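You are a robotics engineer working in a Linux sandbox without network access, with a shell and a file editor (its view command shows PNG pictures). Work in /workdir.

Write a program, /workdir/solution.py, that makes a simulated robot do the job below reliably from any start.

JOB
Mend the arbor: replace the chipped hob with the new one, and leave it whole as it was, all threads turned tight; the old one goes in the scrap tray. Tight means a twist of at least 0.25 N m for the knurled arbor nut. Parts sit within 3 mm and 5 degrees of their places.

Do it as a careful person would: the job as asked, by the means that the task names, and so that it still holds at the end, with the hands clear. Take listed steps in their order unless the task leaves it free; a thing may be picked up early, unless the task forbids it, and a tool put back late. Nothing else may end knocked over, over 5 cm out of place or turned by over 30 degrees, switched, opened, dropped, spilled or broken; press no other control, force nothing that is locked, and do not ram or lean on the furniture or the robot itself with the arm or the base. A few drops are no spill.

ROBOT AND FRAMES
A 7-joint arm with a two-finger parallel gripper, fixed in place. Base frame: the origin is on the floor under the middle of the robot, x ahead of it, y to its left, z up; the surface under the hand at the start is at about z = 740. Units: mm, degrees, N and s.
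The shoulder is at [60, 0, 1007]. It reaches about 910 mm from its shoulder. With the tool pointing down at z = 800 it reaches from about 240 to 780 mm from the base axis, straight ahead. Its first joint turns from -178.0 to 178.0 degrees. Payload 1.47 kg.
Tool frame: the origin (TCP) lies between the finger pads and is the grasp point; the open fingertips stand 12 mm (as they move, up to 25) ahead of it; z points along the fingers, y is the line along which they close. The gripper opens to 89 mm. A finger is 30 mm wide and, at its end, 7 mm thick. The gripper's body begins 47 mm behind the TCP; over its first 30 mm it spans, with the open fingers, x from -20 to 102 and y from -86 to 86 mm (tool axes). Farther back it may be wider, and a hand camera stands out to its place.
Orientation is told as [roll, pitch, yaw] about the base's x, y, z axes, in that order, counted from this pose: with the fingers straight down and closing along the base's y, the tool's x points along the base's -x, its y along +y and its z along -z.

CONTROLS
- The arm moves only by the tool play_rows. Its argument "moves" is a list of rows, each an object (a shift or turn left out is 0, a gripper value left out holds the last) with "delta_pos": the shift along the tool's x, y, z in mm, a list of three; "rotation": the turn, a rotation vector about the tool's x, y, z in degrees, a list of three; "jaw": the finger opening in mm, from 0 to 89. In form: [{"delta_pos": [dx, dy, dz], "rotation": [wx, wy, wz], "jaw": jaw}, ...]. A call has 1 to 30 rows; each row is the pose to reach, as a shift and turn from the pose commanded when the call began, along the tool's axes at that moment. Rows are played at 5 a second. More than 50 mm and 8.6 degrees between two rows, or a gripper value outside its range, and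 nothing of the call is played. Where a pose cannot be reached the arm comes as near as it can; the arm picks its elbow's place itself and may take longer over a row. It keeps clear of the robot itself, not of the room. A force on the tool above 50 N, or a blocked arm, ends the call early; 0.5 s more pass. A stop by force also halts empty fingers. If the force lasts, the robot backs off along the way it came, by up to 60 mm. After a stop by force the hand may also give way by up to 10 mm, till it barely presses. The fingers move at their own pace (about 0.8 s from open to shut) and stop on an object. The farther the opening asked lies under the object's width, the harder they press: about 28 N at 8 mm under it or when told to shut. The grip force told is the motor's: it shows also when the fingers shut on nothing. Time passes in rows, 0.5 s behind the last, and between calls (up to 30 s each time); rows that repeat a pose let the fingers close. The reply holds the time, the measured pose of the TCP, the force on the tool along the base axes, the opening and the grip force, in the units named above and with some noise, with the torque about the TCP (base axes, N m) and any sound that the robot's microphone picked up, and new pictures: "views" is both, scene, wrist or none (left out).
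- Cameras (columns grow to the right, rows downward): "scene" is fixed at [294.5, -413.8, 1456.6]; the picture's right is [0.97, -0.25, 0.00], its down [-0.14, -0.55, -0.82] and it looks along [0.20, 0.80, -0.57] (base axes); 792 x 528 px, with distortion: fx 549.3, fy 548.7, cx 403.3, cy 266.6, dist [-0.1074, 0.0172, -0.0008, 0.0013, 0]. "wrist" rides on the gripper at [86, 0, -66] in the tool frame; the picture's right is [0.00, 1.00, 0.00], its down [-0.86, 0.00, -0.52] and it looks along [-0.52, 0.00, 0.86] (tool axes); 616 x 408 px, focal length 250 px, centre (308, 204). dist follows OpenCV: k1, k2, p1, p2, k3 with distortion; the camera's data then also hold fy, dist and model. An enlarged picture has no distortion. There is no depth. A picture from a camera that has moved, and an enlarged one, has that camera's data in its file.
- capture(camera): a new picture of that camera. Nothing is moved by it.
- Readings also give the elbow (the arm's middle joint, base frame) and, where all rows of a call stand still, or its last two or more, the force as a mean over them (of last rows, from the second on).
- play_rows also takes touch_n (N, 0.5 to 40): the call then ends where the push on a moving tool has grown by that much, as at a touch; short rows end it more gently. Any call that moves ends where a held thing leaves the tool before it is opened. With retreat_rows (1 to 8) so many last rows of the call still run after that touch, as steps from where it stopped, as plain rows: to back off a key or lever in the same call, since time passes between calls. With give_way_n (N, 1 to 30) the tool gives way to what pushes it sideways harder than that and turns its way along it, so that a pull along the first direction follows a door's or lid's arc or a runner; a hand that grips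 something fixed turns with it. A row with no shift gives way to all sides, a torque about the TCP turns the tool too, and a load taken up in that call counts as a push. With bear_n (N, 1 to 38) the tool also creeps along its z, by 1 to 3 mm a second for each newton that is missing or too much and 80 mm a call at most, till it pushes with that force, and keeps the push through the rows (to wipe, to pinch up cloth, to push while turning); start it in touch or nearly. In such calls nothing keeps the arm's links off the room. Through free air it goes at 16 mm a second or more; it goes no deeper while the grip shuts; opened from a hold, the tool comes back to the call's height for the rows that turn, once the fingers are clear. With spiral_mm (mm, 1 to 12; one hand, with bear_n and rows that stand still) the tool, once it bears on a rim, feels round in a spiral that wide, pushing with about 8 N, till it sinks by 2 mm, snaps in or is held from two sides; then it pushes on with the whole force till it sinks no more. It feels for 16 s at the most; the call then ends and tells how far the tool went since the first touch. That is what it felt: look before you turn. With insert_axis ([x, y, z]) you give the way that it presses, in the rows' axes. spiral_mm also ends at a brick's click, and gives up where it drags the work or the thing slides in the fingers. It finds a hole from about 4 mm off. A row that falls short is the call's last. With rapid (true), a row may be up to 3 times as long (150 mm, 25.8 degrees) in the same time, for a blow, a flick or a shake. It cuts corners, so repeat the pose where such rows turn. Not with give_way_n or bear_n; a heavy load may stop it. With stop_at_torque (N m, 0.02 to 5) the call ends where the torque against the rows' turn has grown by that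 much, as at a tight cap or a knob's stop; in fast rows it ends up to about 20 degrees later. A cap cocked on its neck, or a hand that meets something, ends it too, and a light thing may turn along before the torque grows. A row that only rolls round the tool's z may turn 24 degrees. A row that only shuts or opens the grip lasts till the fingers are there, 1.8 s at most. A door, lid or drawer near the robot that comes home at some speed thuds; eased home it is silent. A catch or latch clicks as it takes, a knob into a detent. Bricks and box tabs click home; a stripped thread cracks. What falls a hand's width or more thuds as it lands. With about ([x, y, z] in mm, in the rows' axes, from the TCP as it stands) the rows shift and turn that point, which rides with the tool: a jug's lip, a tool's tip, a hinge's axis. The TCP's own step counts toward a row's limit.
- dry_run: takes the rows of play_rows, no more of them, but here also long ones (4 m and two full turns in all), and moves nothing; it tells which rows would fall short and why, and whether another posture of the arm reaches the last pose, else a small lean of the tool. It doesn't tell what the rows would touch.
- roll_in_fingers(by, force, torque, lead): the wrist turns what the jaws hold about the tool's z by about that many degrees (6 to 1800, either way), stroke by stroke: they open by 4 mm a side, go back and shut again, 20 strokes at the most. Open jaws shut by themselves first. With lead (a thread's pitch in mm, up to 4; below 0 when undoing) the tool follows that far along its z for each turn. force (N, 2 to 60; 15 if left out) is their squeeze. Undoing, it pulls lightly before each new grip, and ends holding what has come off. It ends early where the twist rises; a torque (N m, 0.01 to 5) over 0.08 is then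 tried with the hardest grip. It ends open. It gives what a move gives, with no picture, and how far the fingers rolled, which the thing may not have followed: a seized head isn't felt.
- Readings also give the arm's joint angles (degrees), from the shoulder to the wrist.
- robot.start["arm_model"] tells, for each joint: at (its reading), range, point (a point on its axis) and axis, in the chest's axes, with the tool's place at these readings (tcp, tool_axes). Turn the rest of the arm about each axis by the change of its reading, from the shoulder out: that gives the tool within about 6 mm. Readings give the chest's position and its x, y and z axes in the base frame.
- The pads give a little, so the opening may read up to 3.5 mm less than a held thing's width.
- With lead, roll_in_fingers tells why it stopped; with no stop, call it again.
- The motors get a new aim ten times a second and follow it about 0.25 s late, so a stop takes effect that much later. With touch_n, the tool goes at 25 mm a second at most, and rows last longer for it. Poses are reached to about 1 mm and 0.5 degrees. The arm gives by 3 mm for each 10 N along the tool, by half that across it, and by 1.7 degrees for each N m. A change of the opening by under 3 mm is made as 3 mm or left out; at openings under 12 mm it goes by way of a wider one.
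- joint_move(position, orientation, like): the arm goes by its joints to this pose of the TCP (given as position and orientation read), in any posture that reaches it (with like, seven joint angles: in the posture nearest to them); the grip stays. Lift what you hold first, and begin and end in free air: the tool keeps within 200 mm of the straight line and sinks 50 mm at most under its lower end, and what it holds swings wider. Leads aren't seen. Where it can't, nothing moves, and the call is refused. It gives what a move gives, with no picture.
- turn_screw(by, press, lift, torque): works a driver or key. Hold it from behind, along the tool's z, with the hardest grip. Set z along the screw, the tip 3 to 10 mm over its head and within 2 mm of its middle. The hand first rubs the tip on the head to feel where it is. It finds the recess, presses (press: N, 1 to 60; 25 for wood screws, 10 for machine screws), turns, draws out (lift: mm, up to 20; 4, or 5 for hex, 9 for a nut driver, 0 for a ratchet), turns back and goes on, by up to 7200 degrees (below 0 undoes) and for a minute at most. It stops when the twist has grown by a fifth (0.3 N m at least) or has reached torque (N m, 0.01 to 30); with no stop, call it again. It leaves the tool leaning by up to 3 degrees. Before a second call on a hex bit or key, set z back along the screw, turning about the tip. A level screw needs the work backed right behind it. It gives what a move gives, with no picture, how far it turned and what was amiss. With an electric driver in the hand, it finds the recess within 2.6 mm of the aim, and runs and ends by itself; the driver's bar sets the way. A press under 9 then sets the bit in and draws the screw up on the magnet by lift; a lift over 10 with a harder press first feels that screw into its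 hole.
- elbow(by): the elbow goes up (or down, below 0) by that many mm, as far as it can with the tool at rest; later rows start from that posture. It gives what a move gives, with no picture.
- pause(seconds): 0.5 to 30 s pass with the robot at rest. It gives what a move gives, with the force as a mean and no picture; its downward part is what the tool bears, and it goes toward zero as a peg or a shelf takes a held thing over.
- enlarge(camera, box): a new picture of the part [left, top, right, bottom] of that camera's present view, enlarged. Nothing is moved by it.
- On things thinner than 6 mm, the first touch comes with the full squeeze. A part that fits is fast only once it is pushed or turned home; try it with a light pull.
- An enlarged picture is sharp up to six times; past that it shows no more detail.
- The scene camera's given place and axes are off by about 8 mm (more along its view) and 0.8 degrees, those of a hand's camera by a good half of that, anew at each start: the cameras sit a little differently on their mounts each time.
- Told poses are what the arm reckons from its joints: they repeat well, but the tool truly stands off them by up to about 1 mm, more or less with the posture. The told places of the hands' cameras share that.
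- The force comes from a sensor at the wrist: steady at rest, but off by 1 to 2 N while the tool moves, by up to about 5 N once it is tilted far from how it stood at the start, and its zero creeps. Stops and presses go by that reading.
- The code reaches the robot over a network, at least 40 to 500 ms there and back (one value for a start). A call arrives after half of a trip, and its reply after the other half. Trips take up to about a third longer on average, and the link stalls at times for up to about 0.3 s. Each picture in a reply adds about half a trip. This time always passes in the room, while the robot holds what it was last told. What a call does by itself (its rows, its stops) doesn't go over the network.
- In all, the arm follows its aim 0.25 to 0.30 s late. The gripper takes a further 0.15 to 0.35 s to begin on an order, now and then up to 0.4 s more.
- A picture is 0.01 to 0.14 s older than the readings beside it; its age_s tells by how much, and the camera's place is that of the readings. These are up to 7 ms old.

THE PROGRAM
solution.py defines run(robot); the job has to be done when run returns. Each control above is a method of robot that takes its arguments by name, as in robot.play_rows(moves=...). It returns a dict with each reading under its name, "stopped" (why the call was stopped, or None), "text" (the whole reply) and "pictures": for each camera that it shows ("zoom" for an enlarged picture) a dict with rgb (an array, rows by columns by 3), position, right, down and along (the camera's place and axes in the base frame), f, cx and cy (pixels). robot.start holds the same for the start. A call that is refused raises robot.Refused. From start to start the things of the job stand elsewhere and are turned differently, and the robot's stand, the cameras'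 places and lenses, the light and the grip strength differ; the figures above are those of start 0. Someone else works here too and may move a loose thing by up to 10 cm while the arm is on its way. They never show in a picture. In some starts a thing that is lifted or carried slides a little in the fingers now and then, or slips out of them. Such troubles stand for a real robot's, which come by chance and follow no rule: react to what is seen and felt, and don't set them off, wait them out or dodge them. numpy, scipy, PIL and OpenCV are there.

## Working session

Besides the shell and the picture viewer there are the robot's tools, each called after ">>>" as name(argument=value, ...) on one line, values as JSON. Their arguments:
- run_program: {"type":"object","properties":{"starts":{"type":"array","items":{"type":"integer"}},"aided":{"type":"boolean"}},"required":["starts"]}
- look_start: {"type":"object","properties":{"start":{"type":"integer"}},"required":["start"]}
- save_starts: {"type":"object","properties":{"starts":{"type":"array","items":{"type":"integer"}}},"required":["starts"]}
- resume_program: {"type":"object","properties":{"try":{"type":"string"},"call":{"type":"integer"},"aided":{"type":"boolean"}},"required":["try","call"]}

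Start 0 reads:
time: 0.0
position: [322.4, 326.5, 1208.7]
orientation: [-0.1, 0.0, 0.0]
force: [0.0, 0.1, -0.2]
wrist_torque: [-0.01, 0.01, 0.0]
opening: 88.8
grasp_force: 0.0
joint angles: [49.9, -5.0, 1.2, 82.1, 0.1, 103.0, -128.9]
elbow: [75.9, 20.9, 1303.0]
chest position: [0.1, -0.0, 1006.9]
chest axes: [[1.0, 0.0, 0.0], [0.0, 1.0, 0.0], [0.0, 0.0, 1.0]]
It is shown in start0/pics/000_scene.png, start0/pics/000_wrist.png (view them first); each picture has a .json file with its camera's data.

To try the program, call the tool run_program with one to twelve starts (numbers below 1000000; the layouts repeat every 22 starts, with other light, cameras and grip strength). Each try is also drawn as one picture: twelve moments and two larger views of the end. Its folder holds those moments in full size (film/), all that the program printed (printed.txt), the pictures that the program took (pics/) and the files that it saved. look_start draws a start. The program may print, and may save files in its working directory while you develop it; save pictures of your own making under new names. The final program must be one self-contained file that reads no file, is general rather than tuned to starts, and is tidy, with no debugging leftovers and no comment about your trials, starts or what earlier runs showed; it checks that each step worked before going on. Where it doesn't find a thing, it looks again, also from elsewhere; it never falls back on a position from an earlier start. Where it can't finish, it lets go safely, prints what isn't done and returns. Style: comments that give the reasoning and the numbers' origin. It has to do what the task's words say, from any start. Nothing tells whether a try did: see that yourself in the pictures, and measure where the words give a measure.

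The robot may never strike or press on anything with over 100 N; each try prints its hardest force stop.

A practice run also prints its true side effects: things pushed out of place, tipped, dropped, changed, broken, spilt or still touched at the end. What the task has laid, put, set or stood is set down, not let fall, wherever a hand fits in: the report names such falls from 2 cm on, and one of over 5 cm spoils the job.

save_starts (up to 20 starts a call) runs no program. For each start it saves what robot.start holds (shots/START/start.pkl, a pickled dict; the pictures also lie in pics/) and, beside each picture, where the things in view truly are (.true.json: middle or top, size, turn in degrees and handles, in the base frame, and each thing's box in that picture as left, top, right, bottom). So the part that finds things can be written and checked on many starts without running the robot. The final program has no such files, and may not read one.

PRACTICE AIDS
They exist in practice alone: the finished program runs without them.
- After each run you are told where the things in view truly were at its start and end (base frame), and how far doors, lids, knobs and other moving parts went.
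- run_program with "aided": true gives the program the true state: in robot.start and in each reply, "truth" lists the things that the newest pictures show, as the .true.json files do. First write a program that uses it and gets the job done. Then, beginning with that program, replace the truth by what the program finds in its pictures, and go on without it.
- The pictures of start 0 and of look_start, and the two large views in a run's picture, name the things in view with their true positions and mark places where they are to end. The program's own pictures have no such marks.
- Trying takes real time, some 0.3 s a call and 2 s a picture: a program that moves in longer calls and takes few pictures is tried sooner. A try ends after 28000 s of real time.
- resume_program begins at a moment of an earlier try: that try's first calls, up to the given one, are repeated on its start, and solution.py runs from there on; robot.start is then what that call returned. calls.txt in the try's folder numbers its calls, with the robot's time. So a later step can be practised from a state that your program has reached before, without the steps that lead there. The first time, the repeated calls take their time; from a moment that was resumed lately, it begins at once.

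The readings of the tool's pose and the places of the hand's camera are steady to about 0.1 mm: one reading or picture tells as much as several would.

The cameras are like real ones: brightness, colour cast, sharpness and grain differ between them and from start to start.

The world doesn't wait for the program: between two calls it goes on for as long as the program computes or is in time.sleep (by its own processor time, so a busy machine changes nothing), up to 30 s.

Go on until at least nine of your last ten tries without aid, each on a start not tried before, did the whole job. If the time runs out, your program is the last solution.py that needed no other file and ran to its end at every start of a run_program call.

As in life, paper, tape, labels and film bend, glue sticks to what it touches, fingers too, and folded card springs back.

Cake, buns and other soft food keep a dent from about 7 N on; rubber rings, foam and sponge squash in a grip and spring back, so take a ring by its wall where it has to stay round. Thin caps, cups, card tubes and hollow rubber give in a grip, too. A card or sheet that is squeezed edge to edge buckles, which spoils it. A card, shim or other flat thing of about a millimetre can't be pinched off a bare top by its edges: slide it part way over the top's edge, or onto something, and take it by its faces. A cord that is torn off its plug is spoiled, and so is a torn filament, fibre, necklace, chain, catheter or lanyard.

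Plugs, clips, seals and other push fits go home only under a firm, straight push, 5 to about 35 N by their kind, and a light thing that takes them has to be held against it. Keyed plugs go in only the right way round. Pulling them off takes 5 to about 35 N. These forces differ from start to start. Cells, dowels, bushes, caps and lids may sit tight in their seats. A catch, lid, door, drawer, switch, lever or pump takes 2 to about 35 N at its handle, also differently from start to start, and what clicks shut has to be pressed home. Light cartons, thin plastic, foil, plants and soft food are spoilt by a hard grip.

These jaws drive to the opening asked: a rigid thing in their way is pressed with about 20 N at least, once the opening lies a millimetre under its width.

```bash
cd /workdir; ls -laR . | head -50; cat start0/pics/*.json; nproc; free -g; python3 -V; python3 -c "import cv2, numpy, scipy; print(cv2.__version__, numpy.__version__, scipy.__version__)"; pip list 2>/dev/null
```

```text
.:
total 16
drwxr-xr-x  4 agent agent 4096 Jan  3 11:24 .
drwxr-xr-x 22 root  root  4096 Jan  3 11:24 ..
drwxr-xr-x  2 agent agent 4096 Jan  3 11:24 pics
drwxr-xr-x  3 agent agent 4096 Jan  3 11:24 start0

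./pics:
total 8
drwxr-xr-x 2 agent agent 4096 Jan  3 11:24 .
drwxr-xr-x 4 agent agent 4096 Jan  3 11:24 ..

./start0:
total 12
drwxr-xr-x 3 agent agent 4096 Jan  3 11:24 .
drwxr-xr-x 4 agent agent 4096 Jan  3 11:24 ..
drwxr-xr-x 2 agent agent 4096 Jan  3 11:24 pics

./start0/pics:
total 820
drwxr-xr-x 2 agent agent   4096 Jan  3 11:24 .
drwxr-xr-x 3 agent agent   4096 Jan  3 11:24 ..
-rw-r--r-- 1 agent agent    275 Jan  1  1970 000_scene.json
-rw-r--r-- 1 agent agent 533912 Jan  1  1970 000_scene.png
-rw-r--r-- 1 agent agent    195 Jan  1  1970 000_wrist.json
-rw-r--r-- 1 agent agent 283762 Jan  1  1970 000_wrist.png
{"position": [294.5, -413.8, 1456.6], "right": [0.9691, -0.2467, 0.0], "down": [-0.1411, -0.5542, -0.8203], "along": [0.2024, 0.795, -0.5719], "f": 549.3, "cx": 403.3, "cy": 266.6, "fy": 548.7, "dist": [-0.1074, 0.0172, -0.0008, 0.0013, 0], "model": "radial", "age_s": 0.046}{"position": [236.1, 326.6, 1274.5], "right": [-0.0015, 1.0, -0.0012], "down": [0.8562, 0.0019, 0.5165], "along": [0.5165, -0.0002, -0.8562], "f": 250.0, "cx": 308.0, "cy": 204.0, "age_s": 0.027}2
               total        used        free      shared  buff/cache   available
Mem:               3           0           3           0           0           3
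Swap:              0           0           0
Python 3.13.15
4.12.0 2.3.5 1.16.1
```

View /workdir/start0/pics/000_scene.png

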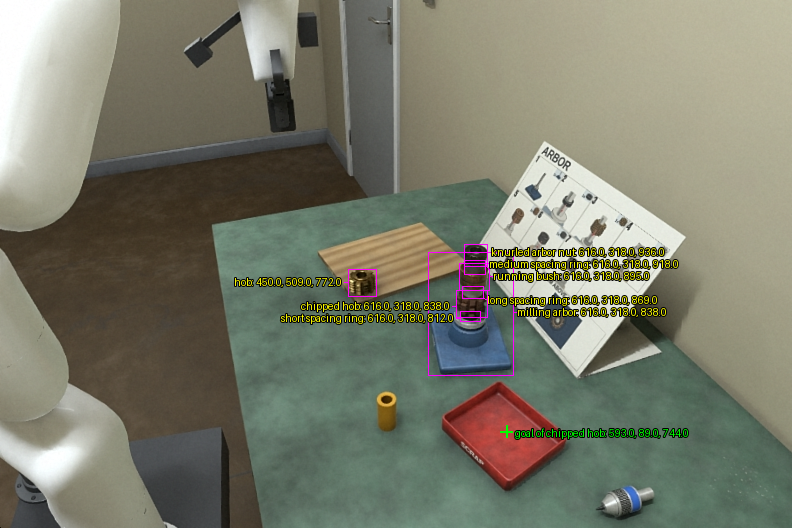

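View /workdir/start0/pics/000_wrist.png

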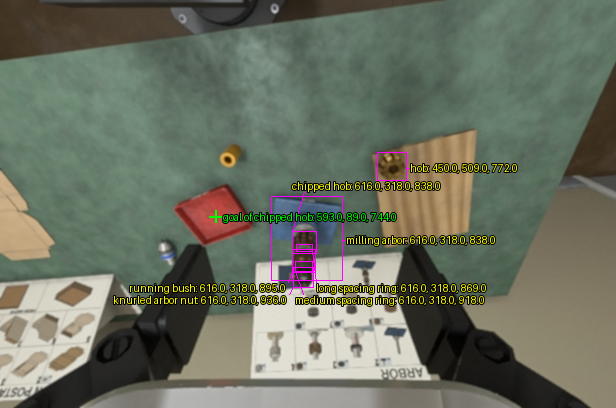

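>>> save_starts(starts=[0,1,2,3,4,5,6,7,8,9,10,11,12,13,14,15,16,17,18,19])

```text
shots/0: start.pkl, pics/000_scene.true.json, pics/000_wrist.true.json
shots/1: start.pkl, pics/000_scene.true.json, pics/000_wrist.true.json
shots/2: start.pkl, pics/000_scene.true.json, pics/000_wrist.true.json
shots/3: start.pkl, pics/000_scene.true.json, pics/000_wrist.true.json
shots/4: start.pkl, pics/000_scene.true.json, pics/000_wrist.true.json
shots/5: start.pkl, pics/000_scene.true.json, pics/000_wrist.true.json
shots/6: start.pkl, pics/000_scene.true.json, pics/000_wrist.true.json
shots/7: start.pkl, pics/000_scene.true.json, pics/000_wrist.true.json
shots/8: start.pkl, pics/000_scene.true.json, pics/000_wrist.true.json
shots/9: start.pkl, pics/000_scene.true.json, pics/000_wrist.true.json
shots/10: start.pkl, pics/000_scene.true.json, pics/000_wrist.true.json
shots/11: start.pkl, pics/000_scene.true.json, pics/000_wrist.true.json
shots/12: start.pkl, pics/000_scene.true.json, pics/000_wrist.true.json
shots/13: start.pkl, pics/000_scene.true.json, pics/000_wrist.true.json
shots/14: start.pkl, pics/000_scene.true.json, pics/000_wrist.true.json
shots/15: start.pkl, pics/000_scene.true.json, pics/000_wrist.true.json
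shots/16: start.pkl, pics/000_scene.true.json, pics/000_wrist.true.json
shots/17: start.pkl, pics/000_scene.true.json, pics/000_wrist.true.json
shots/18: start.pkl, pics/000_scene.true.json, pics/000_wrist.true.json
shots/19: start.pkl, pics/000_scene.true.json, pics/000_wrist.true.json
```

```bash
cd /workdir; ls -R shots | head -40; cat shots/0/pics/*.true.json
```

```text
shots:
0
1
10
11
12
13
14
15
16
17
18
19
2
3
4
5
6
7
8
9

shots/0:
pics
start.pkl

shots/0/pics:
000_scene.json
000_scene.png
000_scene.true.json
000_wrist.json
000_wrist.png
000_wrist.true.json

shots/1:
pics
start.pkl

shots/1/pics:
000_scene.json
{"time_s": 0.0, "things": [{"name": "milling arbor", "centre": [616.0, 318.0, 838.0], "size": [170.0, 130.0, 196.0], "yaw": -99.0, "tilt": 0, "foot_top_z": [740.0, 936.0], "box": [428, 252, 513, 375]}, {"name": "short spacing ring", "centre": [616.0, 318.0, 812.0], "size": [36.0, 36.0, 12.0], "yaw": 171.0, "tilt": 0, "foot_top_z": [806.0, 818.0], "box": [460, 311, 480, 321]}, {"name": "hob", "centre": [450.0, 509.0, 772.0], "size": [56.0, 53.0, 40.0], "yaw": -128.0, "tilt": 0, "foot_top_z": [752.0, 792.0], "box": [348, 269, 376, 296]}, {"name": "long spacing ring", "centre": [616.0, 318.0, 869.0], "size": [36.0, 36.0, 22.0], "yaw": 171.0, "tilt": 0, "foot_top_z": [858.0, 880.0], "box": [462, 286, 483, 298]}, {"name": "running bush", "centre": [616.0, 318.0, 895.0], "size": [48.0, 48.0, 30.0], "yaw": 171.0, "tilt": 0, "foot_top_z": [880.0, 910.0], "box": [459, 263, 489, 290]}, {"name": "medium spacing ring", "centre": [616.0, 318.0, 918.0], "size": [36.0, 36.0, 16.0], "yaw": 171.0, "tilt": 0, "foot_top_z": [910.0, 926.0], "box": [464, 260, 485, 274]}, {"name": "knurled arbor nut", "centre": [616.0, 318.0, 936.0], "size": [38.0, 38.0, 20.0], "yaw": -99.0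, "tilt": 0, "foot_top_z": [926.0, 946.0], "box": [464, 244, 487, 266]}, {"name": "chipped hob", "centre": [616.0, 318.0, 838.0], "size": [56.0, 53.0, 40.0], "yaw": 171.0, "tilt": 0, "foot_top_z": [818.0, 858.0], "box": [456, 290, 487, 317]}, {"name": "scrap tray", "top": [593.0, 89.0, 744.0], "size": [144.0, 124.0], "yaw": -67.0}]}{"time_s": 0.0, "things": [{"name": "milling arbor", "centre": [616.0, 318.0, 838.0], "size": [170.0, 130.0, 196.0], "yaw": -99.0, "tilt": 0, "foot_top_z": [740.0, 936.0], "box": [271, 196, 342, 280]}, {"name": "short spacing ring", "centre": [616.0, 318.0, 812.0], "size": [36.0, 36.0, 12.0], "yaw": 171.0, "tilt": 0, "foot_top_z": [806.0, 818.0]}, {"name": "hob", "centre": [450.0, 509.0, 772.0], "size": [56.0, 53.0, 40.0], "yaw": -128.0, "tilt": 0, "foot_top_z": [752.0, 792.0], "box": [377, 152, 406, 180]}, {"name": "long spacing ring", "centre": [616.0, 318.0, 869.0], "size": [36.0, 36.0, 22.0], "yaw": 171.0, "tilt": 0, "foot_top_z": [858.0, 880.0], "box": [296, 244, 312, 251]}, {"name": "running bush", "centre": [616.0, 318.0, 895.0], "size": [48.0, 48.0, 30.0], "yaw": 171.0, "tilt": 0, "foot_top_z": [880.0, 910.0], "box": [292, 249, 315, 272]}, {"name": "medium spacing ring", "centre": [616.0, 318.0, 918.0], "size": [36.0, 36.0, 16.0], "yaw": 171.0, "tilt": 0, "foot_top_z": [910.0, 926.0], "box": [295, 261, 312, 271]}, {"name": "knurled arbor nut", "centre": [616.0, 318.0, 936.0], "size": [38.0, 38.0, 20.0], "yaw": -99.0, "tilt": 0, "foot_top_z": [926.0, 946.0], "box": [293, 267, 313, 287]}, {"name": "chipped hob", "centre": [616.0, 318.0, 838.0], "size": [56.0, 53.0, 40.0], "yaw": 171.0, "tilt": 0, "foot_top_z": [818.0, 858.0], "box": [292, 231, 316, 253]}, {"name": "scrap tray", "top": [593.0, 89.0, 744.0], "size": [144.0, 124.0], "yaw":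 -67.0}]}
```

```bash
cd /workdir; cat > list.py <<'E'
import json,pickle,sys
import numpy as np
for s in map(int,sys.argv[1:]):
    st=pickle.load(open(f'shots/{s}/start.pkl','rb'))
    print('==',s,st['position'],st['orientation'],st.get('chest_position'),st['pictures']['scene']['position'])
    th={}
    for c in ('scene','wrist'):
        for t in json.load(open(f'shots/{s}/pics/000_{c}.true.json'))['things']:
            th[t['name']]=t
    for n,t in sorted(th.items(),key=lambda kv:(kv[1].get('centre') or kv[1].get('top'))[2]):
        print('   ',n,t.get('centre') or t.get('top'),t['size'],t['yaw'],t.get('foot_top_z'))
E
python3 list.py $(seq 0 7); python3 -c "
import pickle
st=pickle.load(open('shots/0/start.pkl','rb'))
for k,v in st.items():
    if k!='pictures': print(k,v)
for c,p in st['pictures'].items():
    print(c,{k:(v if k!='rgb' else v.shape) for k,v in p.items()})
"
python3 - <<'E'
from PIL import Image
for name in ('scene','wrist'):
  for k in range(0,20,10):
    ims=[Image.open(f'/workdir/shots/{s}/pics/000_{name}.png') for s in range(k,k+10)]
    w,h=600,400
    M=Image.new('RGB',(w*3,h*4))
    for i,im in enumerate(ims):
        M.paste(im.resize((w,h)),((i%3)*w,(i//3)*h))
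    M.save(f'/workdir/pics/m_{name}_{k}.png')
E
```

```text
== 0 [322.4, 326.5, 1208.7] [-0.1, 0.0, 0.0] None [ 294.5 -413.8 1456.6]
    scrap tray [593.0, 89.0, 744.0] [144.0, 124.0] -67.0 None
    hob [450.0, 509.0, 772.0] [56.0, 53.0, 40.0] -128.0 [752.0, 792.0]
    short spacing ring [616.0, 318.0, 812.0] [36.0, 36.0, 12.0] 171.0 [806.0, 818.0]
    milling arbor [616.0, 318.0, 838.0] [170.0, 130.0, 196.0] -99.0 [740.0, 936.0]
    chipped hob [616.0, 318.0, 838.0] [56.0, 53.0, 40.0] 171.0 [818.0, 858.0]
    long spacing ring [616.0, 318.0, 869.0] [36.0, 36.0, 22.0] 171.0 [858.0, 880.0]
    running bush [616.0, 318.0, 895.0] [48.0, 48.0, 30.0] 171.0 [880.0, 910.0]
    medium spacing ring [616.0, 318.0, 918.0] [36.0, 36.0, 16.0] 171.0 [910.0, 926.0]
    knurled arbor nut [616.0, 318.0, 936.0] [38.0, 38.0, 20.0] -99.0 [926.0, 946.0]
== 1 [412.7, 78.8, 1181.3] [0.1, -0.1, -0.1] None [ 201.3 -795.8 1499.5]
    scrap tray [564.0, -451.0, 744.0] [144.0, 124.0] -104.0 None
    hob [629.0, -46.0, 772.0] [56.0, 53.0, 40.0] -33.0 [752.0, 792.0]
    short spacing ring [618.0, -236.0, 812.0] [36.0, 36.0, 12.0] -171.0 [806.0, 818.0]
    milling arbor [617.0, -236.0, 838.0] [170.0, 130.0, 196.0] -81.0 [740.0, 936.0]
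    chipped hob [617.0, -236.0, 838.0] [56.0, 53.0, 40.0] -171.0 [818.0, 858.0]
    long spacing ring [618.0, -236.0, 869.0] [36.0, 36.0, 22.0] -171.0 [858.0, 880.0]
    running bush [618.0, -236.0, 895.0] [48.0, 48.0, 30.0] -171.0 [880.0, 910.0]
    medium spacing ring [618.0, -236.0, 918.0] [36.0, 36.0, 16.0] -171.0 [910.0, 926.0]
    knurled arbor nut [617.0, -236.0, 936.0] [38.0, 38.0, 20.0] -81.0 [926.0, 946.0]
== 2 [379.0, -98.1, 1150.6] [0.0, 0.1, 0.0] None [-423.8 -634.4 1483.4]
    scrap tray [241.0, -726.0, 744.0] [144.0, 124.0] -150.0 None
    hob [308.0, -418.0, 760.0] [56.0, 53.0, 40.0] -166.0 [740.0, 780.0]
    short spacing ring [379.0, -575.0, 812.0] [36.0, 36.0, 12.0] 130.0 [806.0, 818.0]
    milling arbor [378.0, -574.0, 838.0] [170.0, 130.0, 196.0] -140.0 [740.0, 936.0]
    chipped hob [378.0, -574.0, 838.0] [56.0, 53.0, 40.0] 130.0 [818.0, 858.0]
    long spacing ring [379.0, -575.0, 869.0] [36.0, 36.0, 22.0] 130.0 [858.0, 880.0]
    running bush [379.0, -575.0, 895.0] [48.0, 48.0, 30.0] 130.0 [880.0, 910.0]
    medium spacing ring [379.0, -575.0, 918.0] [36.0, 36.0, 16.0] 130.0 [910.0, 926.0]
    knurled arbor nut [378.0, -574.0, 936.0] [38.0, 38.0, 20.0] -140.0 [926.0, 946.0]
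== 3 [397.9, 271.5, 1164.6] [0.0, 0.0, -0.1] None [ 185.9 -620.9 1165.5]
    scrap tray [631.0, 14.0, 744.0] [144.0, 124.0] -55.0 None
    hob [700.0, 327.0, 760.0] [56.0, 53.0, 40.0] -171.0 [740.0, 780.0]
    urethane spring [490.0, 124.0, 770.0] [30.0, 30.0, 60.0] -106.0 [740.0, 800.0]
    short spacing ring [479.0, 273.0, 812.0] [36.0, 36.0, 12.0] -147.0 [806.0, 818.0]
    milling arbor [479.0, 273.0, 838.0] [170.0, 130.0, 196.0] -57.0 [740.0, 936.0]
    chipped hob [479.0, 273.0, 838.0] [56.0, 53.0, 40.0] -147.0 [818.0, 858.0]
    long spacing ring [479.0, 273.0, 869.0] [36.0, 36.0, 22.0] -147.0 [858.0, 880.0]
    running bush [479.0, 273.0, 895.0] [48.0, 48.0, 30.0] -147.0 [880.0, 910.0]
    medium spacing ring [479.0, 273.0, 918.0] [36.0, 36.0, 16.0] -147.0 [910.0, 926.0]
    knurled arbor nut [479.0, 273.0, 936.0] [38.0, 38.0, 20.0] -57.0 [926.0, 946.0]
== 4 [370.7, 140.4, 1144.2] [-0.1, 0.1, 0.2] None [  303.2 -1055.1  1669.5]
    scrap tray [664.0, -322.0, 744.0] [144.0, 124.0] -96.0 None
    hob [650.0, 108.0, 772.0] [56.0, 53.0, 40.0] 87.0 [752.0, 792.0]
    short spacing ring [696.0, -94.0, 812.0] [36.0, 36.0, 12.0] 135.0 [806.0, 818.0]
    milling arbor [696.0, -94.0, 838.0] [170.0, 130.0, 196.0] -135.0 [740.0, 936.0]
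    chipped hob [696.0, -94.0, 838.0] [56.0, 53.0, 40.0] 135.0 [818.0, 858.0]
    long spacing ring [696.0, -94.0, 869.0] [36.0, 36.0, 22.0] 135.0 [858.0, 880.0]
    running bush [696.0, -94.0, 895.0] [48.0, 48.0, 30.0] 135.0 [880.0, 910.0]
    medium spacing ring [696.0, -94.0, 918.0] [36.0, 36.0, 16.0] 135.0 [910.0, 926.0]
    knurled arbor nut [696.0, -94.0, 936.0] [38.0, 38.0, 20.0] -135.0 [926.0, 946.0]
== 5 [366.9, -137.7, 1190.8] [0.0, 0.0, 0.0] None [ 246.1  802.5 1631. ]
    scrap tray [780.0, -340.0, 744.0] [144.0, 124.0] -83.0 None
    hob [729.0, 100.0, 772.0] [56.0, 53.0, 40.0] 147.0 [752.0, 792.0]
    short spacing ring [660.0, -98.0, 812.0] [36.0, 36.0, 12.0] 165.0 [806.0, 818.0]
    milling arbor [660.0, -98.0, 838.0] [170.0, 130.0, 196.0] -105.0 [740.0, 936.0]
    chipped hob [660.0, -98.0, 838.0] [56.0, 53.0, 40.0] 165.0 [818.0, 858.0]
    long spacing ring [660.0, -98.0, 869.0] [36.0, 36.0, 22.0] 165.0 [858.0, 880.0]
    running bush [660.0, -98.0, 895.0] [48.0, 48.0, 30.0] 165.0 [880.0, 910.0]
    medium spacing ring [660.0, -98.0, 918.0] [36.0, 36.0, 16.0] 165.0 [910.0, 926.0]
    knurled arbor nut [660.0, -98.0, 936.0] [38.0, 38.0, 20.0] -105.0 [926.0, 946.0]
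== 6 [389.3, -45.1, 1218.5] [0.0, 0.0, 0.0] None [ 494.6 -688.2 1749.9]
    scrap tray [669.0, 225.0, 744.0] [144.0, 124.0] -55.0 None
    hob [234.0, 444.0, 760.0] [56.0, 53.0, 40.0] 40.0 [740.0, 780.0]
    short spacing ring [533.0, 406.0, 812.0] [36.0, 36.0, 12.0] -111.0 [806.0, 818.0]
    milling arbor [533.0, 406.0, 838.0] [170.0, 130.0, 196.0] -21.0 [740.0, 936.0]
    chipped hob [533.0, 406.0, 838.0] [56.0, 53.0, 40.0] -111.0 [818.0, 858.0]
    long spacing ring [533.0, 406.0, 869.0] [36.0, 36.0, 22.0] -111.0 [858.0, 880.0]
    running bush [533.0, 406.0, 895.0] [48.0, 48.0, 30.0] -111.0 [880.0, 910.0]
    medium spacing ring [533.0, 406.0, 918.0] [36.0, 36.0, 16.0] -111.0 [910.0, 926.0]
    knurled arbor nut [533.0, 406.0, 936.0] [38.0, 38.0, 20.0] -21.0 [926.0, 946.0]
== 7 [318.0, 38.9, 1193.4] [0.1, 0.1, 0.0] None [ 606.2 -596.4 1737.2]
    scrap tray [681.0, 363.0, 744.0] [144.0, 124.0] -32.0 None
    hob [367.0, 600.0, 772.0] [56.0, 53.0, 40.0] 113.0 [752.0, 792.0]
    short spacing ring [398.0, 374.0, 812.0] [36.0, 36.0, 12.0] -160.0 [806.0, 818.0]
    milling arbor [398.0, 374.0, 838.0] [170.0, 130.0, 196.0] -70.0 [740.0, 936.0]
    chipped hob [398.0, 374.0, 838.0] [56.0, 53.0, 40.0] -160.0 [818.0, 858.0]
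    long spacing ring [398.0, 374.0, 869.0] [36.0, 36.0, 22.0] -160.0 [858.0, 880.0]
    running bush [398.0, 374.0, 895.0] [48.0, 48.0, 30.0] -160.0 [880.0, 910.0]
    medium spacing ring [398.0, 374.0, 918.0] [36.0, 36.0, 16.0] -160.0 [910.0, 926.0]
    knurled arbor nut [398.0, 374.0, 936.0] [38.0, 38.0, 20.0] -70.0 [926.0, 946.0]
stopped None
text time: 0.0
position: [322.4, 326.5, 1208.7]
orientation: [-0.1, 0.0, 0.0]
force: [0.0, 0.1, -0.2]
wrist_torque: [-0.01, 0.01, 0.0]
opening: 88.8
grasp_force: 0.0
joint angles: [49.9, -5.0, 1.2, 82.1, 0.1, 103.0, -128.9]
elbow: [75.9, 20.9, 1303.0]
chest position: [0.1, -0.0, 1006.9]
chest axes: [[1.0, 0.0, 0.0], [0.0, 1.0, 0.0], [0.0, 0.0, 1.0]]
time 0.0
position [322.4, 326.5, 1208.7]
orientation [-0.1, 0.0, 0.0]
force [0.0, 0.1, -0.2]
wrist_torque [-0.01, 0.01, 0.0]
opening 88.8
grasp_force 0.0
joint angles [49.9, -5.0, 1.2, 82.1, 0.1, 103.0, -128.9]
elbow [75.9, 20.9, 1303.0]
chest position [0.1, -0.0, 1006.9]
chest axes [[1.0, 0.0, 0.0], [0.0, 1.0, 0.0], [0.0, 0.0, 1.0]]
arm_model {'at': [49.89, -5.03, 1.24, 82.11, 0.07, 103.0, -128.9], 'range': [[-175.0, 175.0], [-116.0, 118.0], [-175.0, 175.0], [-3.0, 181.0], [-175.0, 175.0], [-95.0, 178.0], [-175.0, 175.0]], 'point': [[60.0, 0.0, 0.0], [60.0, 0.0, 0.0], [43.4, -19.7, 291.9], [76.3, 21.1, 296.5], [274.6, 267.7, 448.6], [274.6, 267.7, 448.6], [322.3, 326.7, 351.5]], 'axis': [[0.0, 0.0, 1.0], [-0.7648, 0.6442, 0.0], [-0.0565, -0.0671, 0.9961], [-0.7786, 0.6275, -0.0019], [0.6113, 0.7591, 0.2237], [-0.7788, 0.6273, -0.0007], [-0.0002, -0.0015, -1.0]], 'slides': [False, False, False, False, False, False, False], 'tcp': [322.3, 326.5, 201.7], 'tool_axes': [[-1.0, -0.0007, 0.0002], [-0.0007, 1.0, -0.0015], [-0.0002, -0.0015, -1.0]]}
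scene {'position': array([ 294.5, -413.8, 1456.6]), 'right': array([ 0.9691, -0.2467,  0.    ]), 'down': array([-0.1411, -0.5542, -0.8203]), 'along': array([ 0.2024,  0.795 , -0.5719]), 'f': 549.3, 'cx': 403.3, 'cy': 266.6, 'fy': 548.7, 'dist': array([-0.1074,  0.0172, -0.0008,  0.0013,  0.    ]), 'model': 'radial', 'age_s': 0.046, 'rgb': (528, 792, 3)}
wrist {'position': array([ 236.1,  326.6, 1274.5]), 'right': array([-0.0015,  1.    , -0.0012]), 'down': array([0.8562, 0.0019, 0.5165]), 'along': array([ 5.165e-01, -2.000e-04, -8.562e-01]), 'f': 250.0, 'cx': 308.0, 'cy': 204.0, 'age_s': 0.027, 'rgb': (408, 616, 3)}
```

View /workdir/pics/m_scene_0.png

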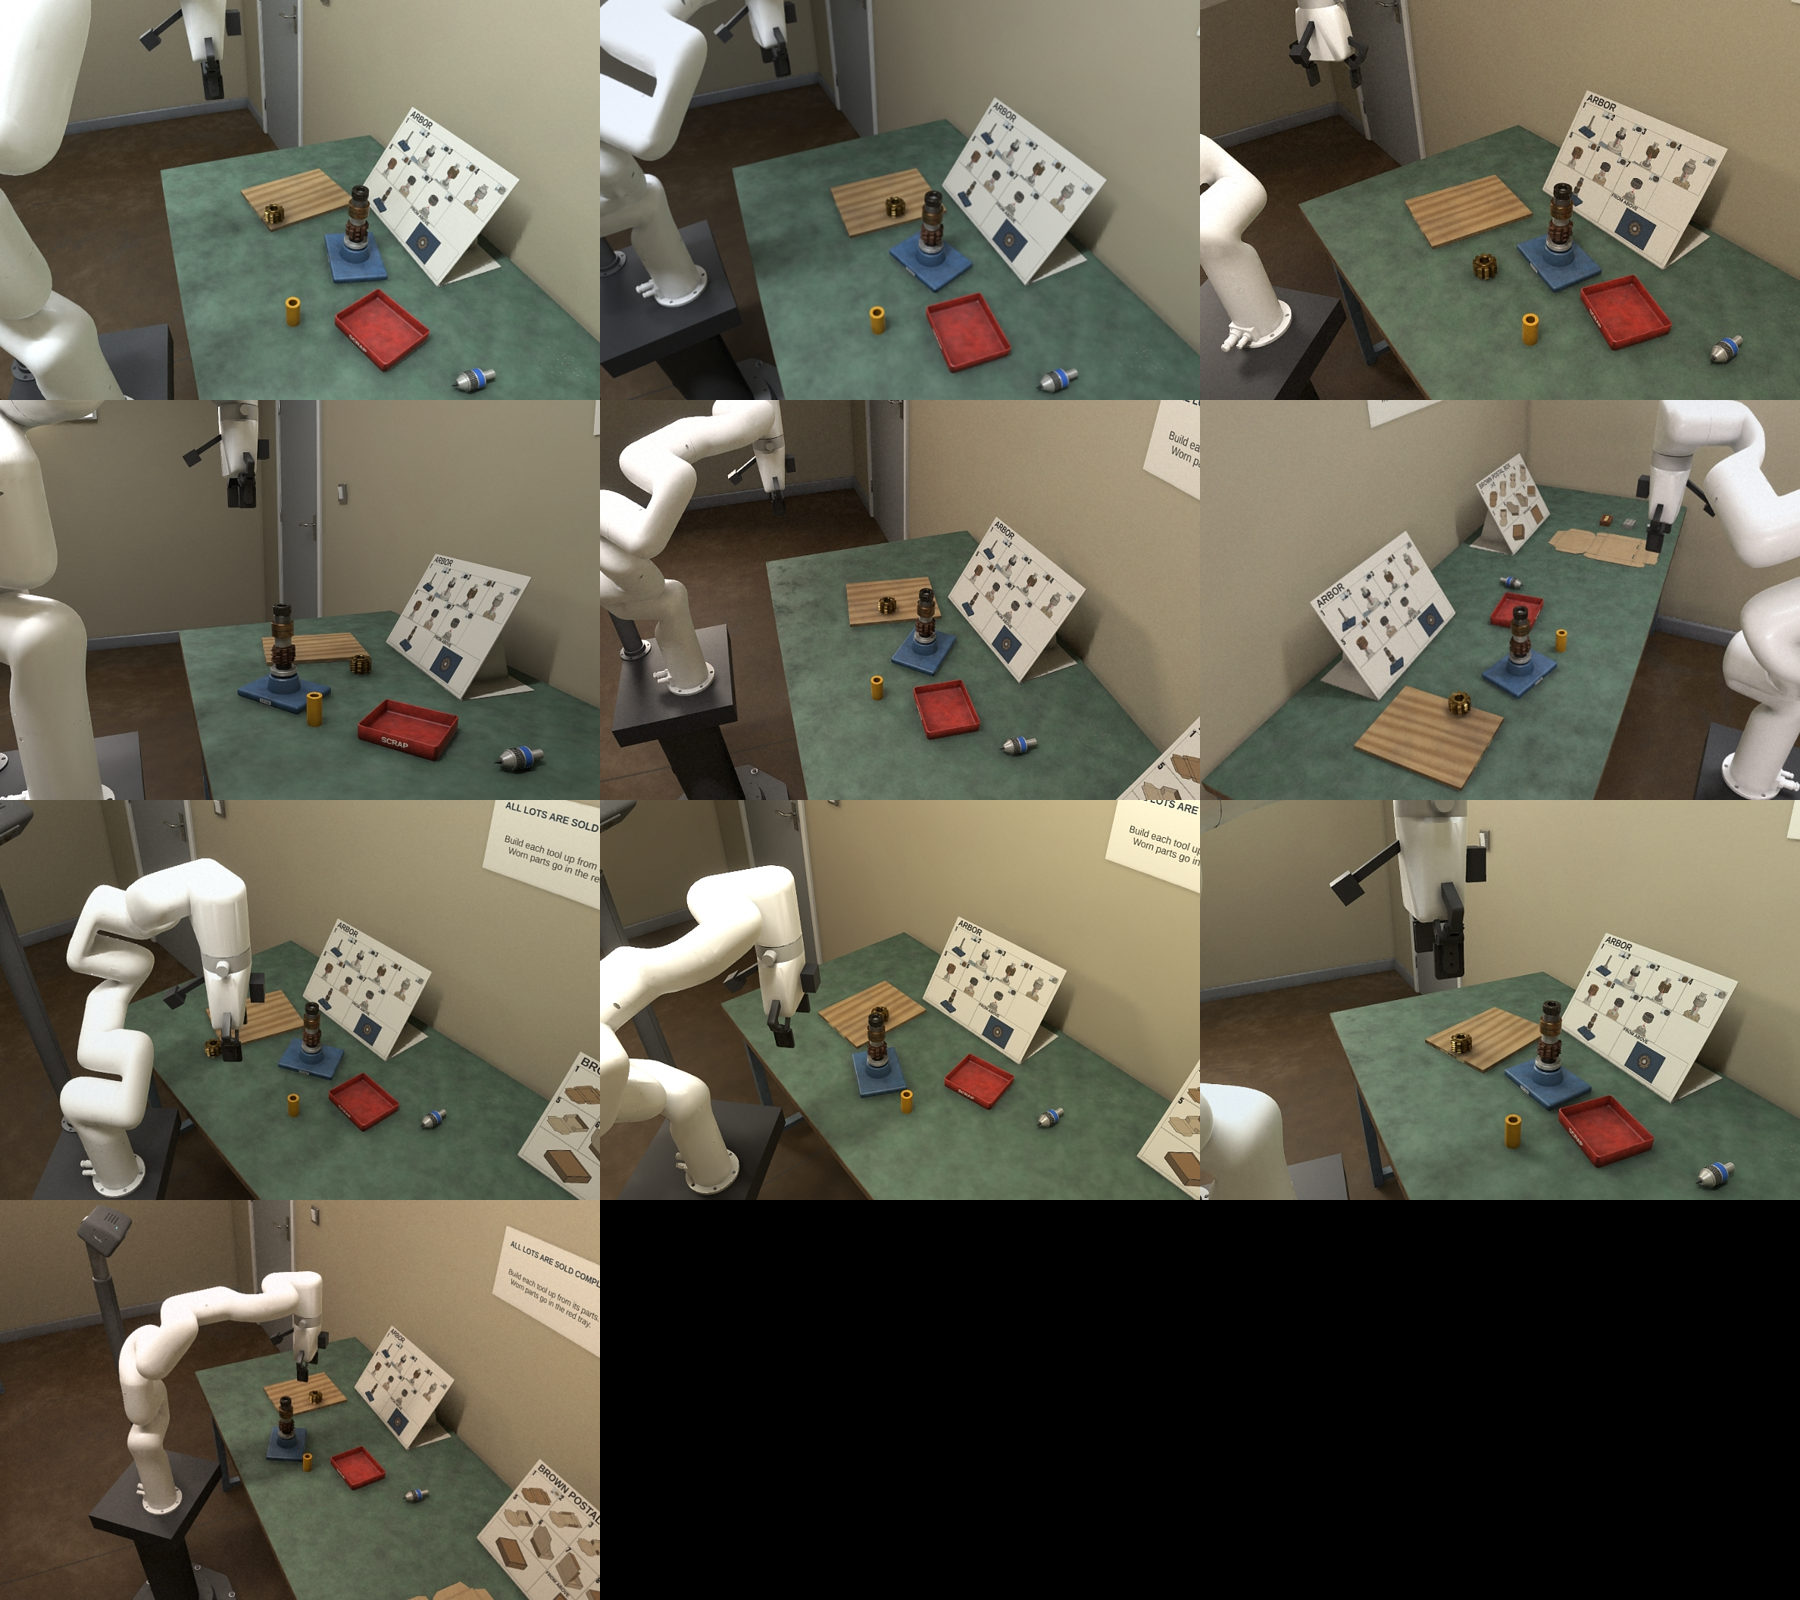

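View /workdir/pics/m_wrist_0.png

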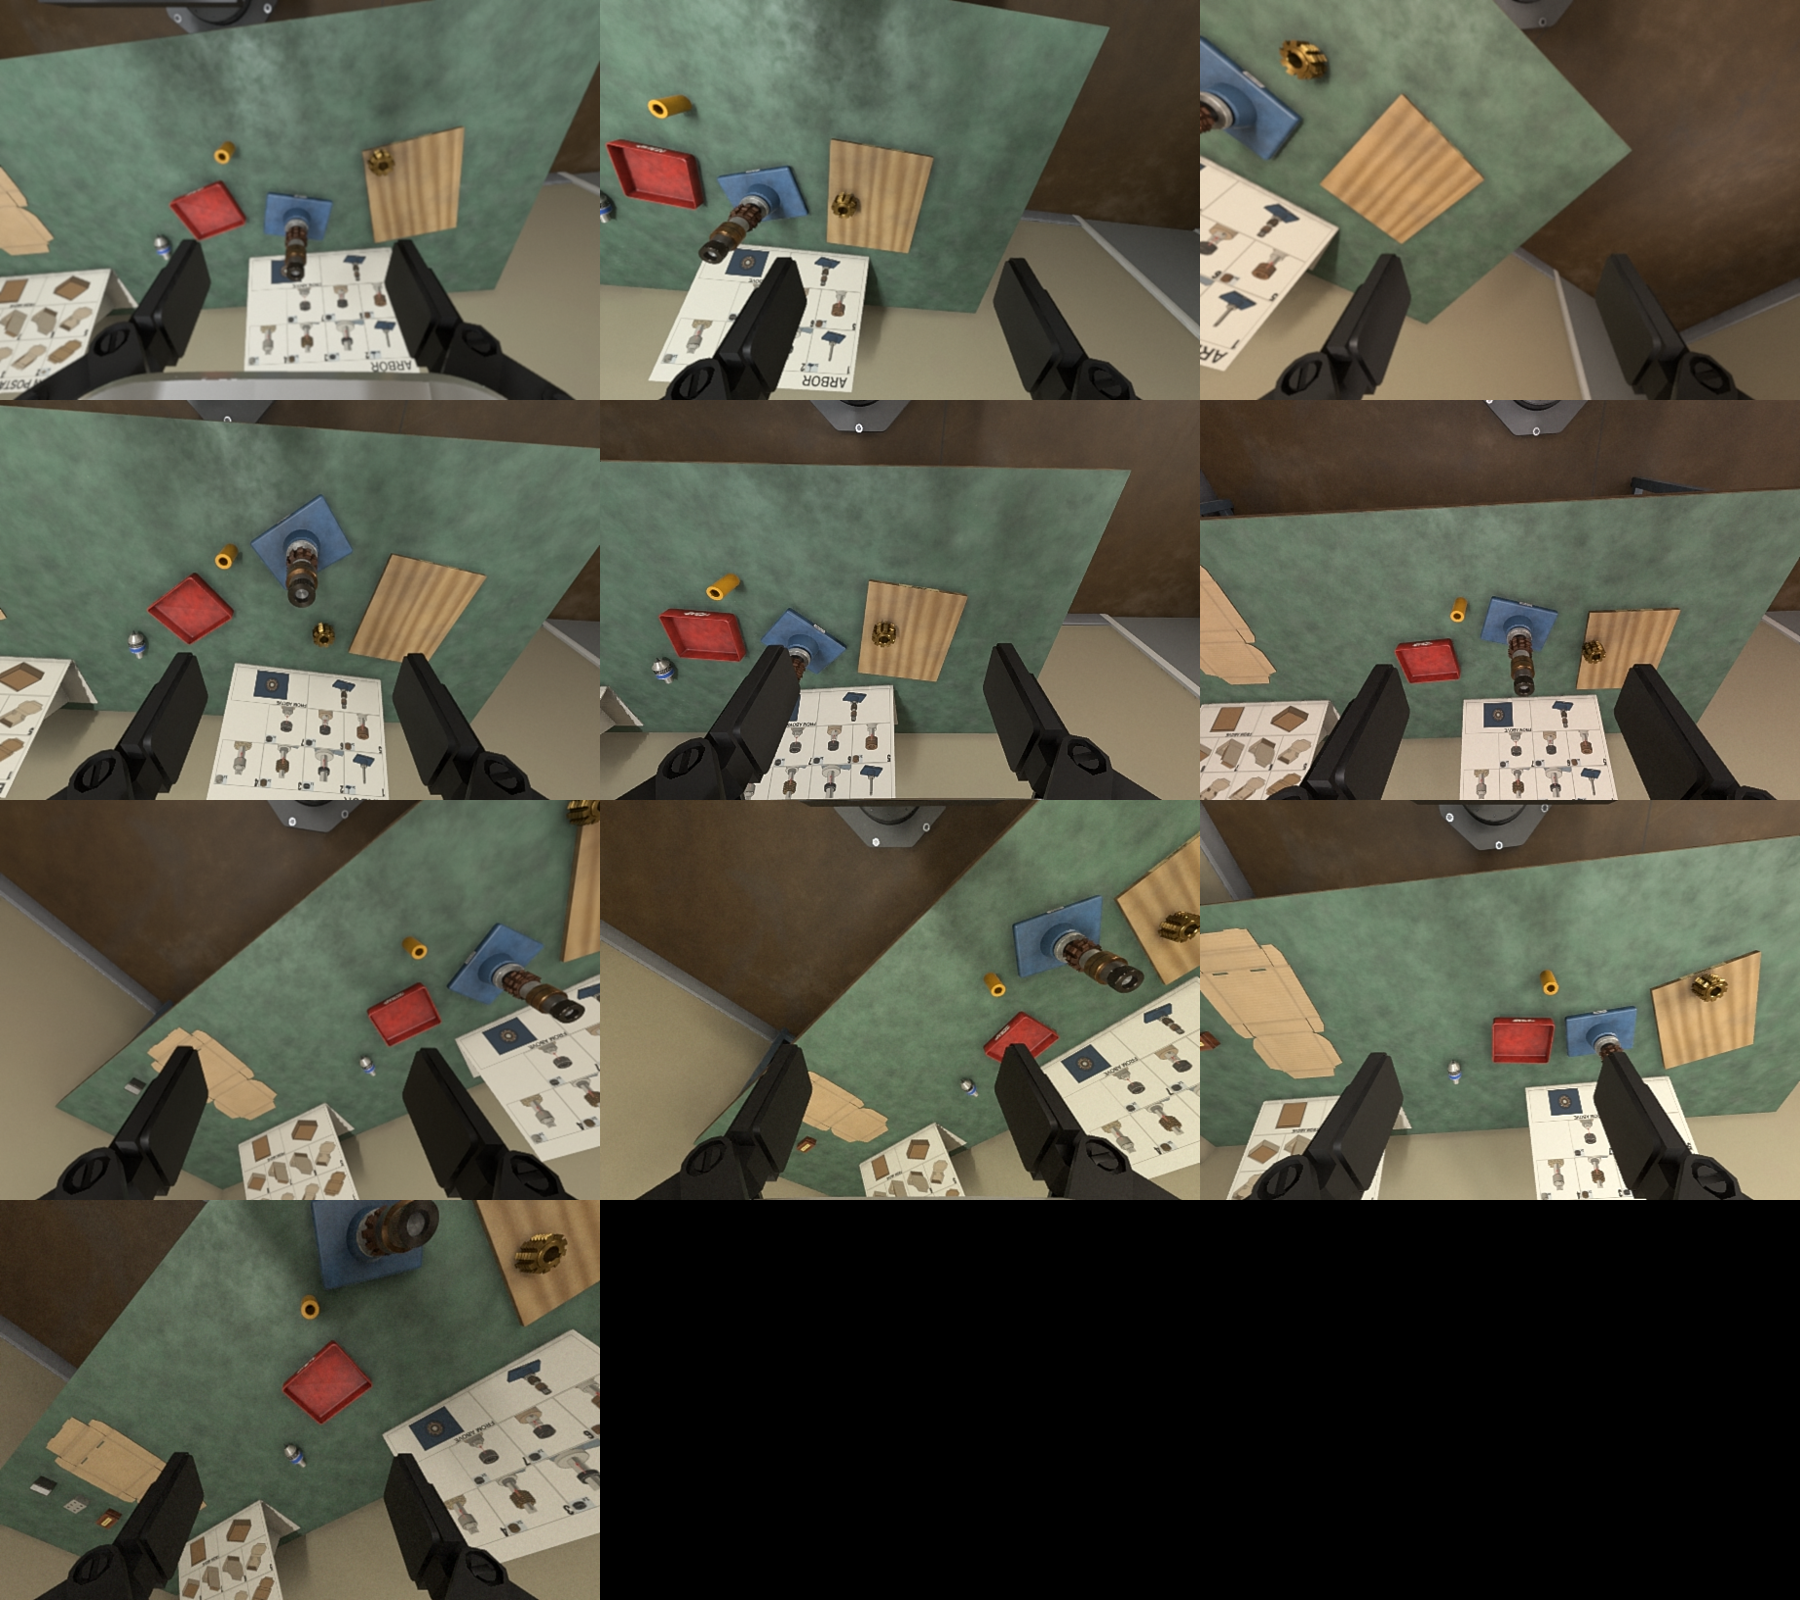

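```bash
cd /workdir; cat > list2.py <<'E'
import json,pickle,sys
import numpy as np
np.set_printoptions(precision=2,suppress=True,linewidth=200)
for s in map(int,sys.argv[1:]):
    st=pickle.load(open(f'shots/{s}/start.pkl','rb'))
    th={}
    for c in ('scene','wrist'):
        for t in json.load(open(f'shots/{s}/pics/000_{c}.true.json'))['things']:
            th[t['name']]=t
    w=st['pictures']['wrist']; sc=st['pictures']['scene']
    print('==',s,st['position'],'chest',st['chest position'],'wcam',w['position']-np.array(st['position']),w['along'],w['f'],w['rgb'].shape,w.get('dist'),'scene',sc['f'],sc['rgb'].shape)
    a=th['milling arbor']['centre']
    print('    arbor',a,th['milling arbor']['yaw'],'r',round(np.hypot(*a[:2])),'hob',th['hob']['centre'],round(np.hypot(*th['hob']['centre'][:2])),'tray',th['scrap tray']['top'],round(np.hypot(*th['scrap tray']['top'][:2])), [ (n.split()[0],t['foot_top_z']) for n,t in th.items() if 'ring' in n and 'spring' not in n or 'bush' in n], [n for n in th if 'ring' not in n and 'hob' not in n and 'arbor' not in n and 'bush' not in n and 'tray' not in n])
E
python3 list2.py $(seq 0 19)
```

```text
== 0 [322.4, 326.5, 1208.7] chest [0.1, -0.0, 1006.9] wcam [-86.3   0.1  65.8] [ 0.52 -0.   -0.86] 250.0 (408, 616, 3) None scene 549.3 (528, 792, 3)
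    arbor [616.0, 318.0, 838.0] -99.0 r 693 hob [450.0, 509.0, 772.0] 679 tray [593.0, 89.0, 744.0] 600 [('short', [806.0, 818.0]), ('long', [858.0, 880.0]), ('running', [880.0, 910.0]), ('medium', [910.0, 926.0])] []
== 1 [412.7, 78.8, 1181.3] chest [-0.2, 0.0, 1007.2] wcam [-86.3  -0.1  65.4] [ 0.52  0.   -0.86] 250.0 (408, 616, 3) None scene 548.6 (528, 792, 3)
    arbor [617.0, -236.0, 838.0] -81.0 r 661 hob [629.0, -46.0, 772.0] 631 tray [564.0, -451.0, 744.0] 722 [('short', [806.0, 818.0]), ('long', [858.0, 880.0]), ('running', [880.0, 910.0]), ('medium', [910.0, 926.0])] []
== 2 [379.0, -98.1, 1150.6] chest [0.1, -0.1, 1006.9] wcam [-86.   -0.1  65.7] [ 0.52 -0.   -0.86] 250.0 (408, 616, 3) None scene 611.0 (528, 792, 3)
    arbor [378.0, -574.0, 838.0] -140.0 r 687 hob [308.0, -418.0, 760.0] 519 tray [241.0, -726.0, 744.0] 765 [('short', [806.0, 818.0]), ('long', [858.0, 880.0]), ('running', [880.0, 910.0]), ('medium', [910.0, 926.0])] []
== 3 [397.9, 271.5, 1164.6] chest [-0.2, 0.1, 1007.2] wcam [-86.1   0.3  65.4] [ 0.52 -0.   -0.86] 250.0 (408, 616, 3) None scene 600.2 (528, 792, 3)
    arbor [479.0, 273.0, 838.0] -57.0 r 551 hob [700.0, 327.0, 760.0] 773 tray [631.0, 14.0, 744.0] 631 [('short', [806.0, 818.0]), ('long', [858.0, 880.0]), ('running', [880.0, 910.0]), ('medium', [910.0, 926.0])] []
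== 4 [370.7, 140.4, 1144.2] chest [-0.0, -0.0, 1007.1] wcam [-85.9  -0.2  65.6] [ 0.52  0.   -0.86] 250.0 (408, 616, 3) None scene 651.3 (528, 792, 3)
    arbor [696.0, -94.0, 838.0] -135.0 r 702 hob [650.0, 108.0, 772.0] 659 tray [664.0, -322.0, 744.0] 738 [('short', [806.0, 818.0]), ('long', [858.0, 880.0]), ('running', [880.0, 910.0]), ('medium', [910.0, 926.0])] []
== 5 [366.9, -137.7, 1190.8] chest [-0.1, 0.2, 1007.2] wcam [-86.1   0.2  65.6] [ 0.52  0.   -0.86] 250.0 (408, 616, 3) None scene 651.3 (528, 792, 3)
    arbor [660.0, -98.0, 838.0] -105.0 r 667 hob [729.0, 100.0, 772.0] 736 tray [780.0, -340.0, 744.0] 851 [('short', [806.0, 818.0]), ('long', [858.0, 880.0]), ('running', [880.0, 910.0]), ('medium', [910.0, 926.0])] []
== 6 [389.3, -45.1, 1218.5] chest [-0.1, -0.1, 1007.1] wcam [-85.8   0.1  65.7] [ 0.52  0.   -0.86] 250.0 (408, 616, 3) None scene 651.3 (528, 792, 3)
    arbor [533.0, 406.0, 838.0] -21.0 r 670 hob [234.0, 444.0, 760.0] 502 tray [669.0, 225.0, 744.0] 706 [('short', [806.0, 818.0]), ('long', [858.0, 880.0]), ('running', [880.0, 910.0]), ('medium', [910.0, 926.0])] []
== 7 [318.0, 38.9, 1193.4] chest [0.1, -0.1, 1007.1] wcam [-86.2  -0.2  66.1] [ 0.52  0.   -0.86] 250.0 (408, 616, 3) None scene 651.3 (528, 792, 3)
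    arbor [398.0, 374.0, 838.0] -70.0 r 546 hob [367.0, 600.0, 772.0] 703 tray [681.0, 363.0, 744.0] 772 [('short', [806.0, 818.0]), ('long', [858.0, 880.0]), ('running', [880.0, 910.0]), ('medium', [910.0, 926.0])] []
== 8 [319.3, 17.3, 1176.1] chest [-0.1, -0.0, 1007.0] wcam [-86.1  -0.3  65.7] [ 0.52  0.   -0.86] 250.0 (408, 616, 3) None scene 573.7 (528, 792, 3)
    arbor [631.0, 274.0, 838.0] -79.0 r 688 hob [488.0, 474.0, 772.0] 680 tray [652.0, 74.0, 744.0] 656 [('short', [806.0, 818.0]), ('long', [858.0, 880.0]), ('running', [880.0, 910.0]), ('medium', [910.0, 926.0])] []
== 9 [467.6, 258.3, 1158.4] chest [-0.0, -0.0, 1006.9] wcam [-86.    0.   65.7] [ 0.52 -0.   -0.86] 250.0 (408, 616, 3) None scene 651.3 (528, 792, 3)Traceback (most recent call last):
  File "/workdir/list2.py", line 13, in <module>
    print('    arbor',a,th['milling arbor']['yaw'],'r',round(np.hypot(*a[:2])),'hob',th['hob']['centre'],round(np.hypot(*th['hob']['centre'][:2])),'tray',th['scrap tray']['top'],round(np.hypot(*th['scrap tray']['top'][:2])), [ (n.split()[0],t['foot_top_z']) for n,t in th.items() if 'ring' in n and 'spring' not in n or 'bush' in n], [n for n in th if 'ring' not in n and 'hob' not in n and 'arbor' not in n and 'bush' not in n and 'tray' not in n])
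                                                                                                                                                          ~~~~~~~~~~~~~~~~^^^^^^^
KeyError: 'top'
```

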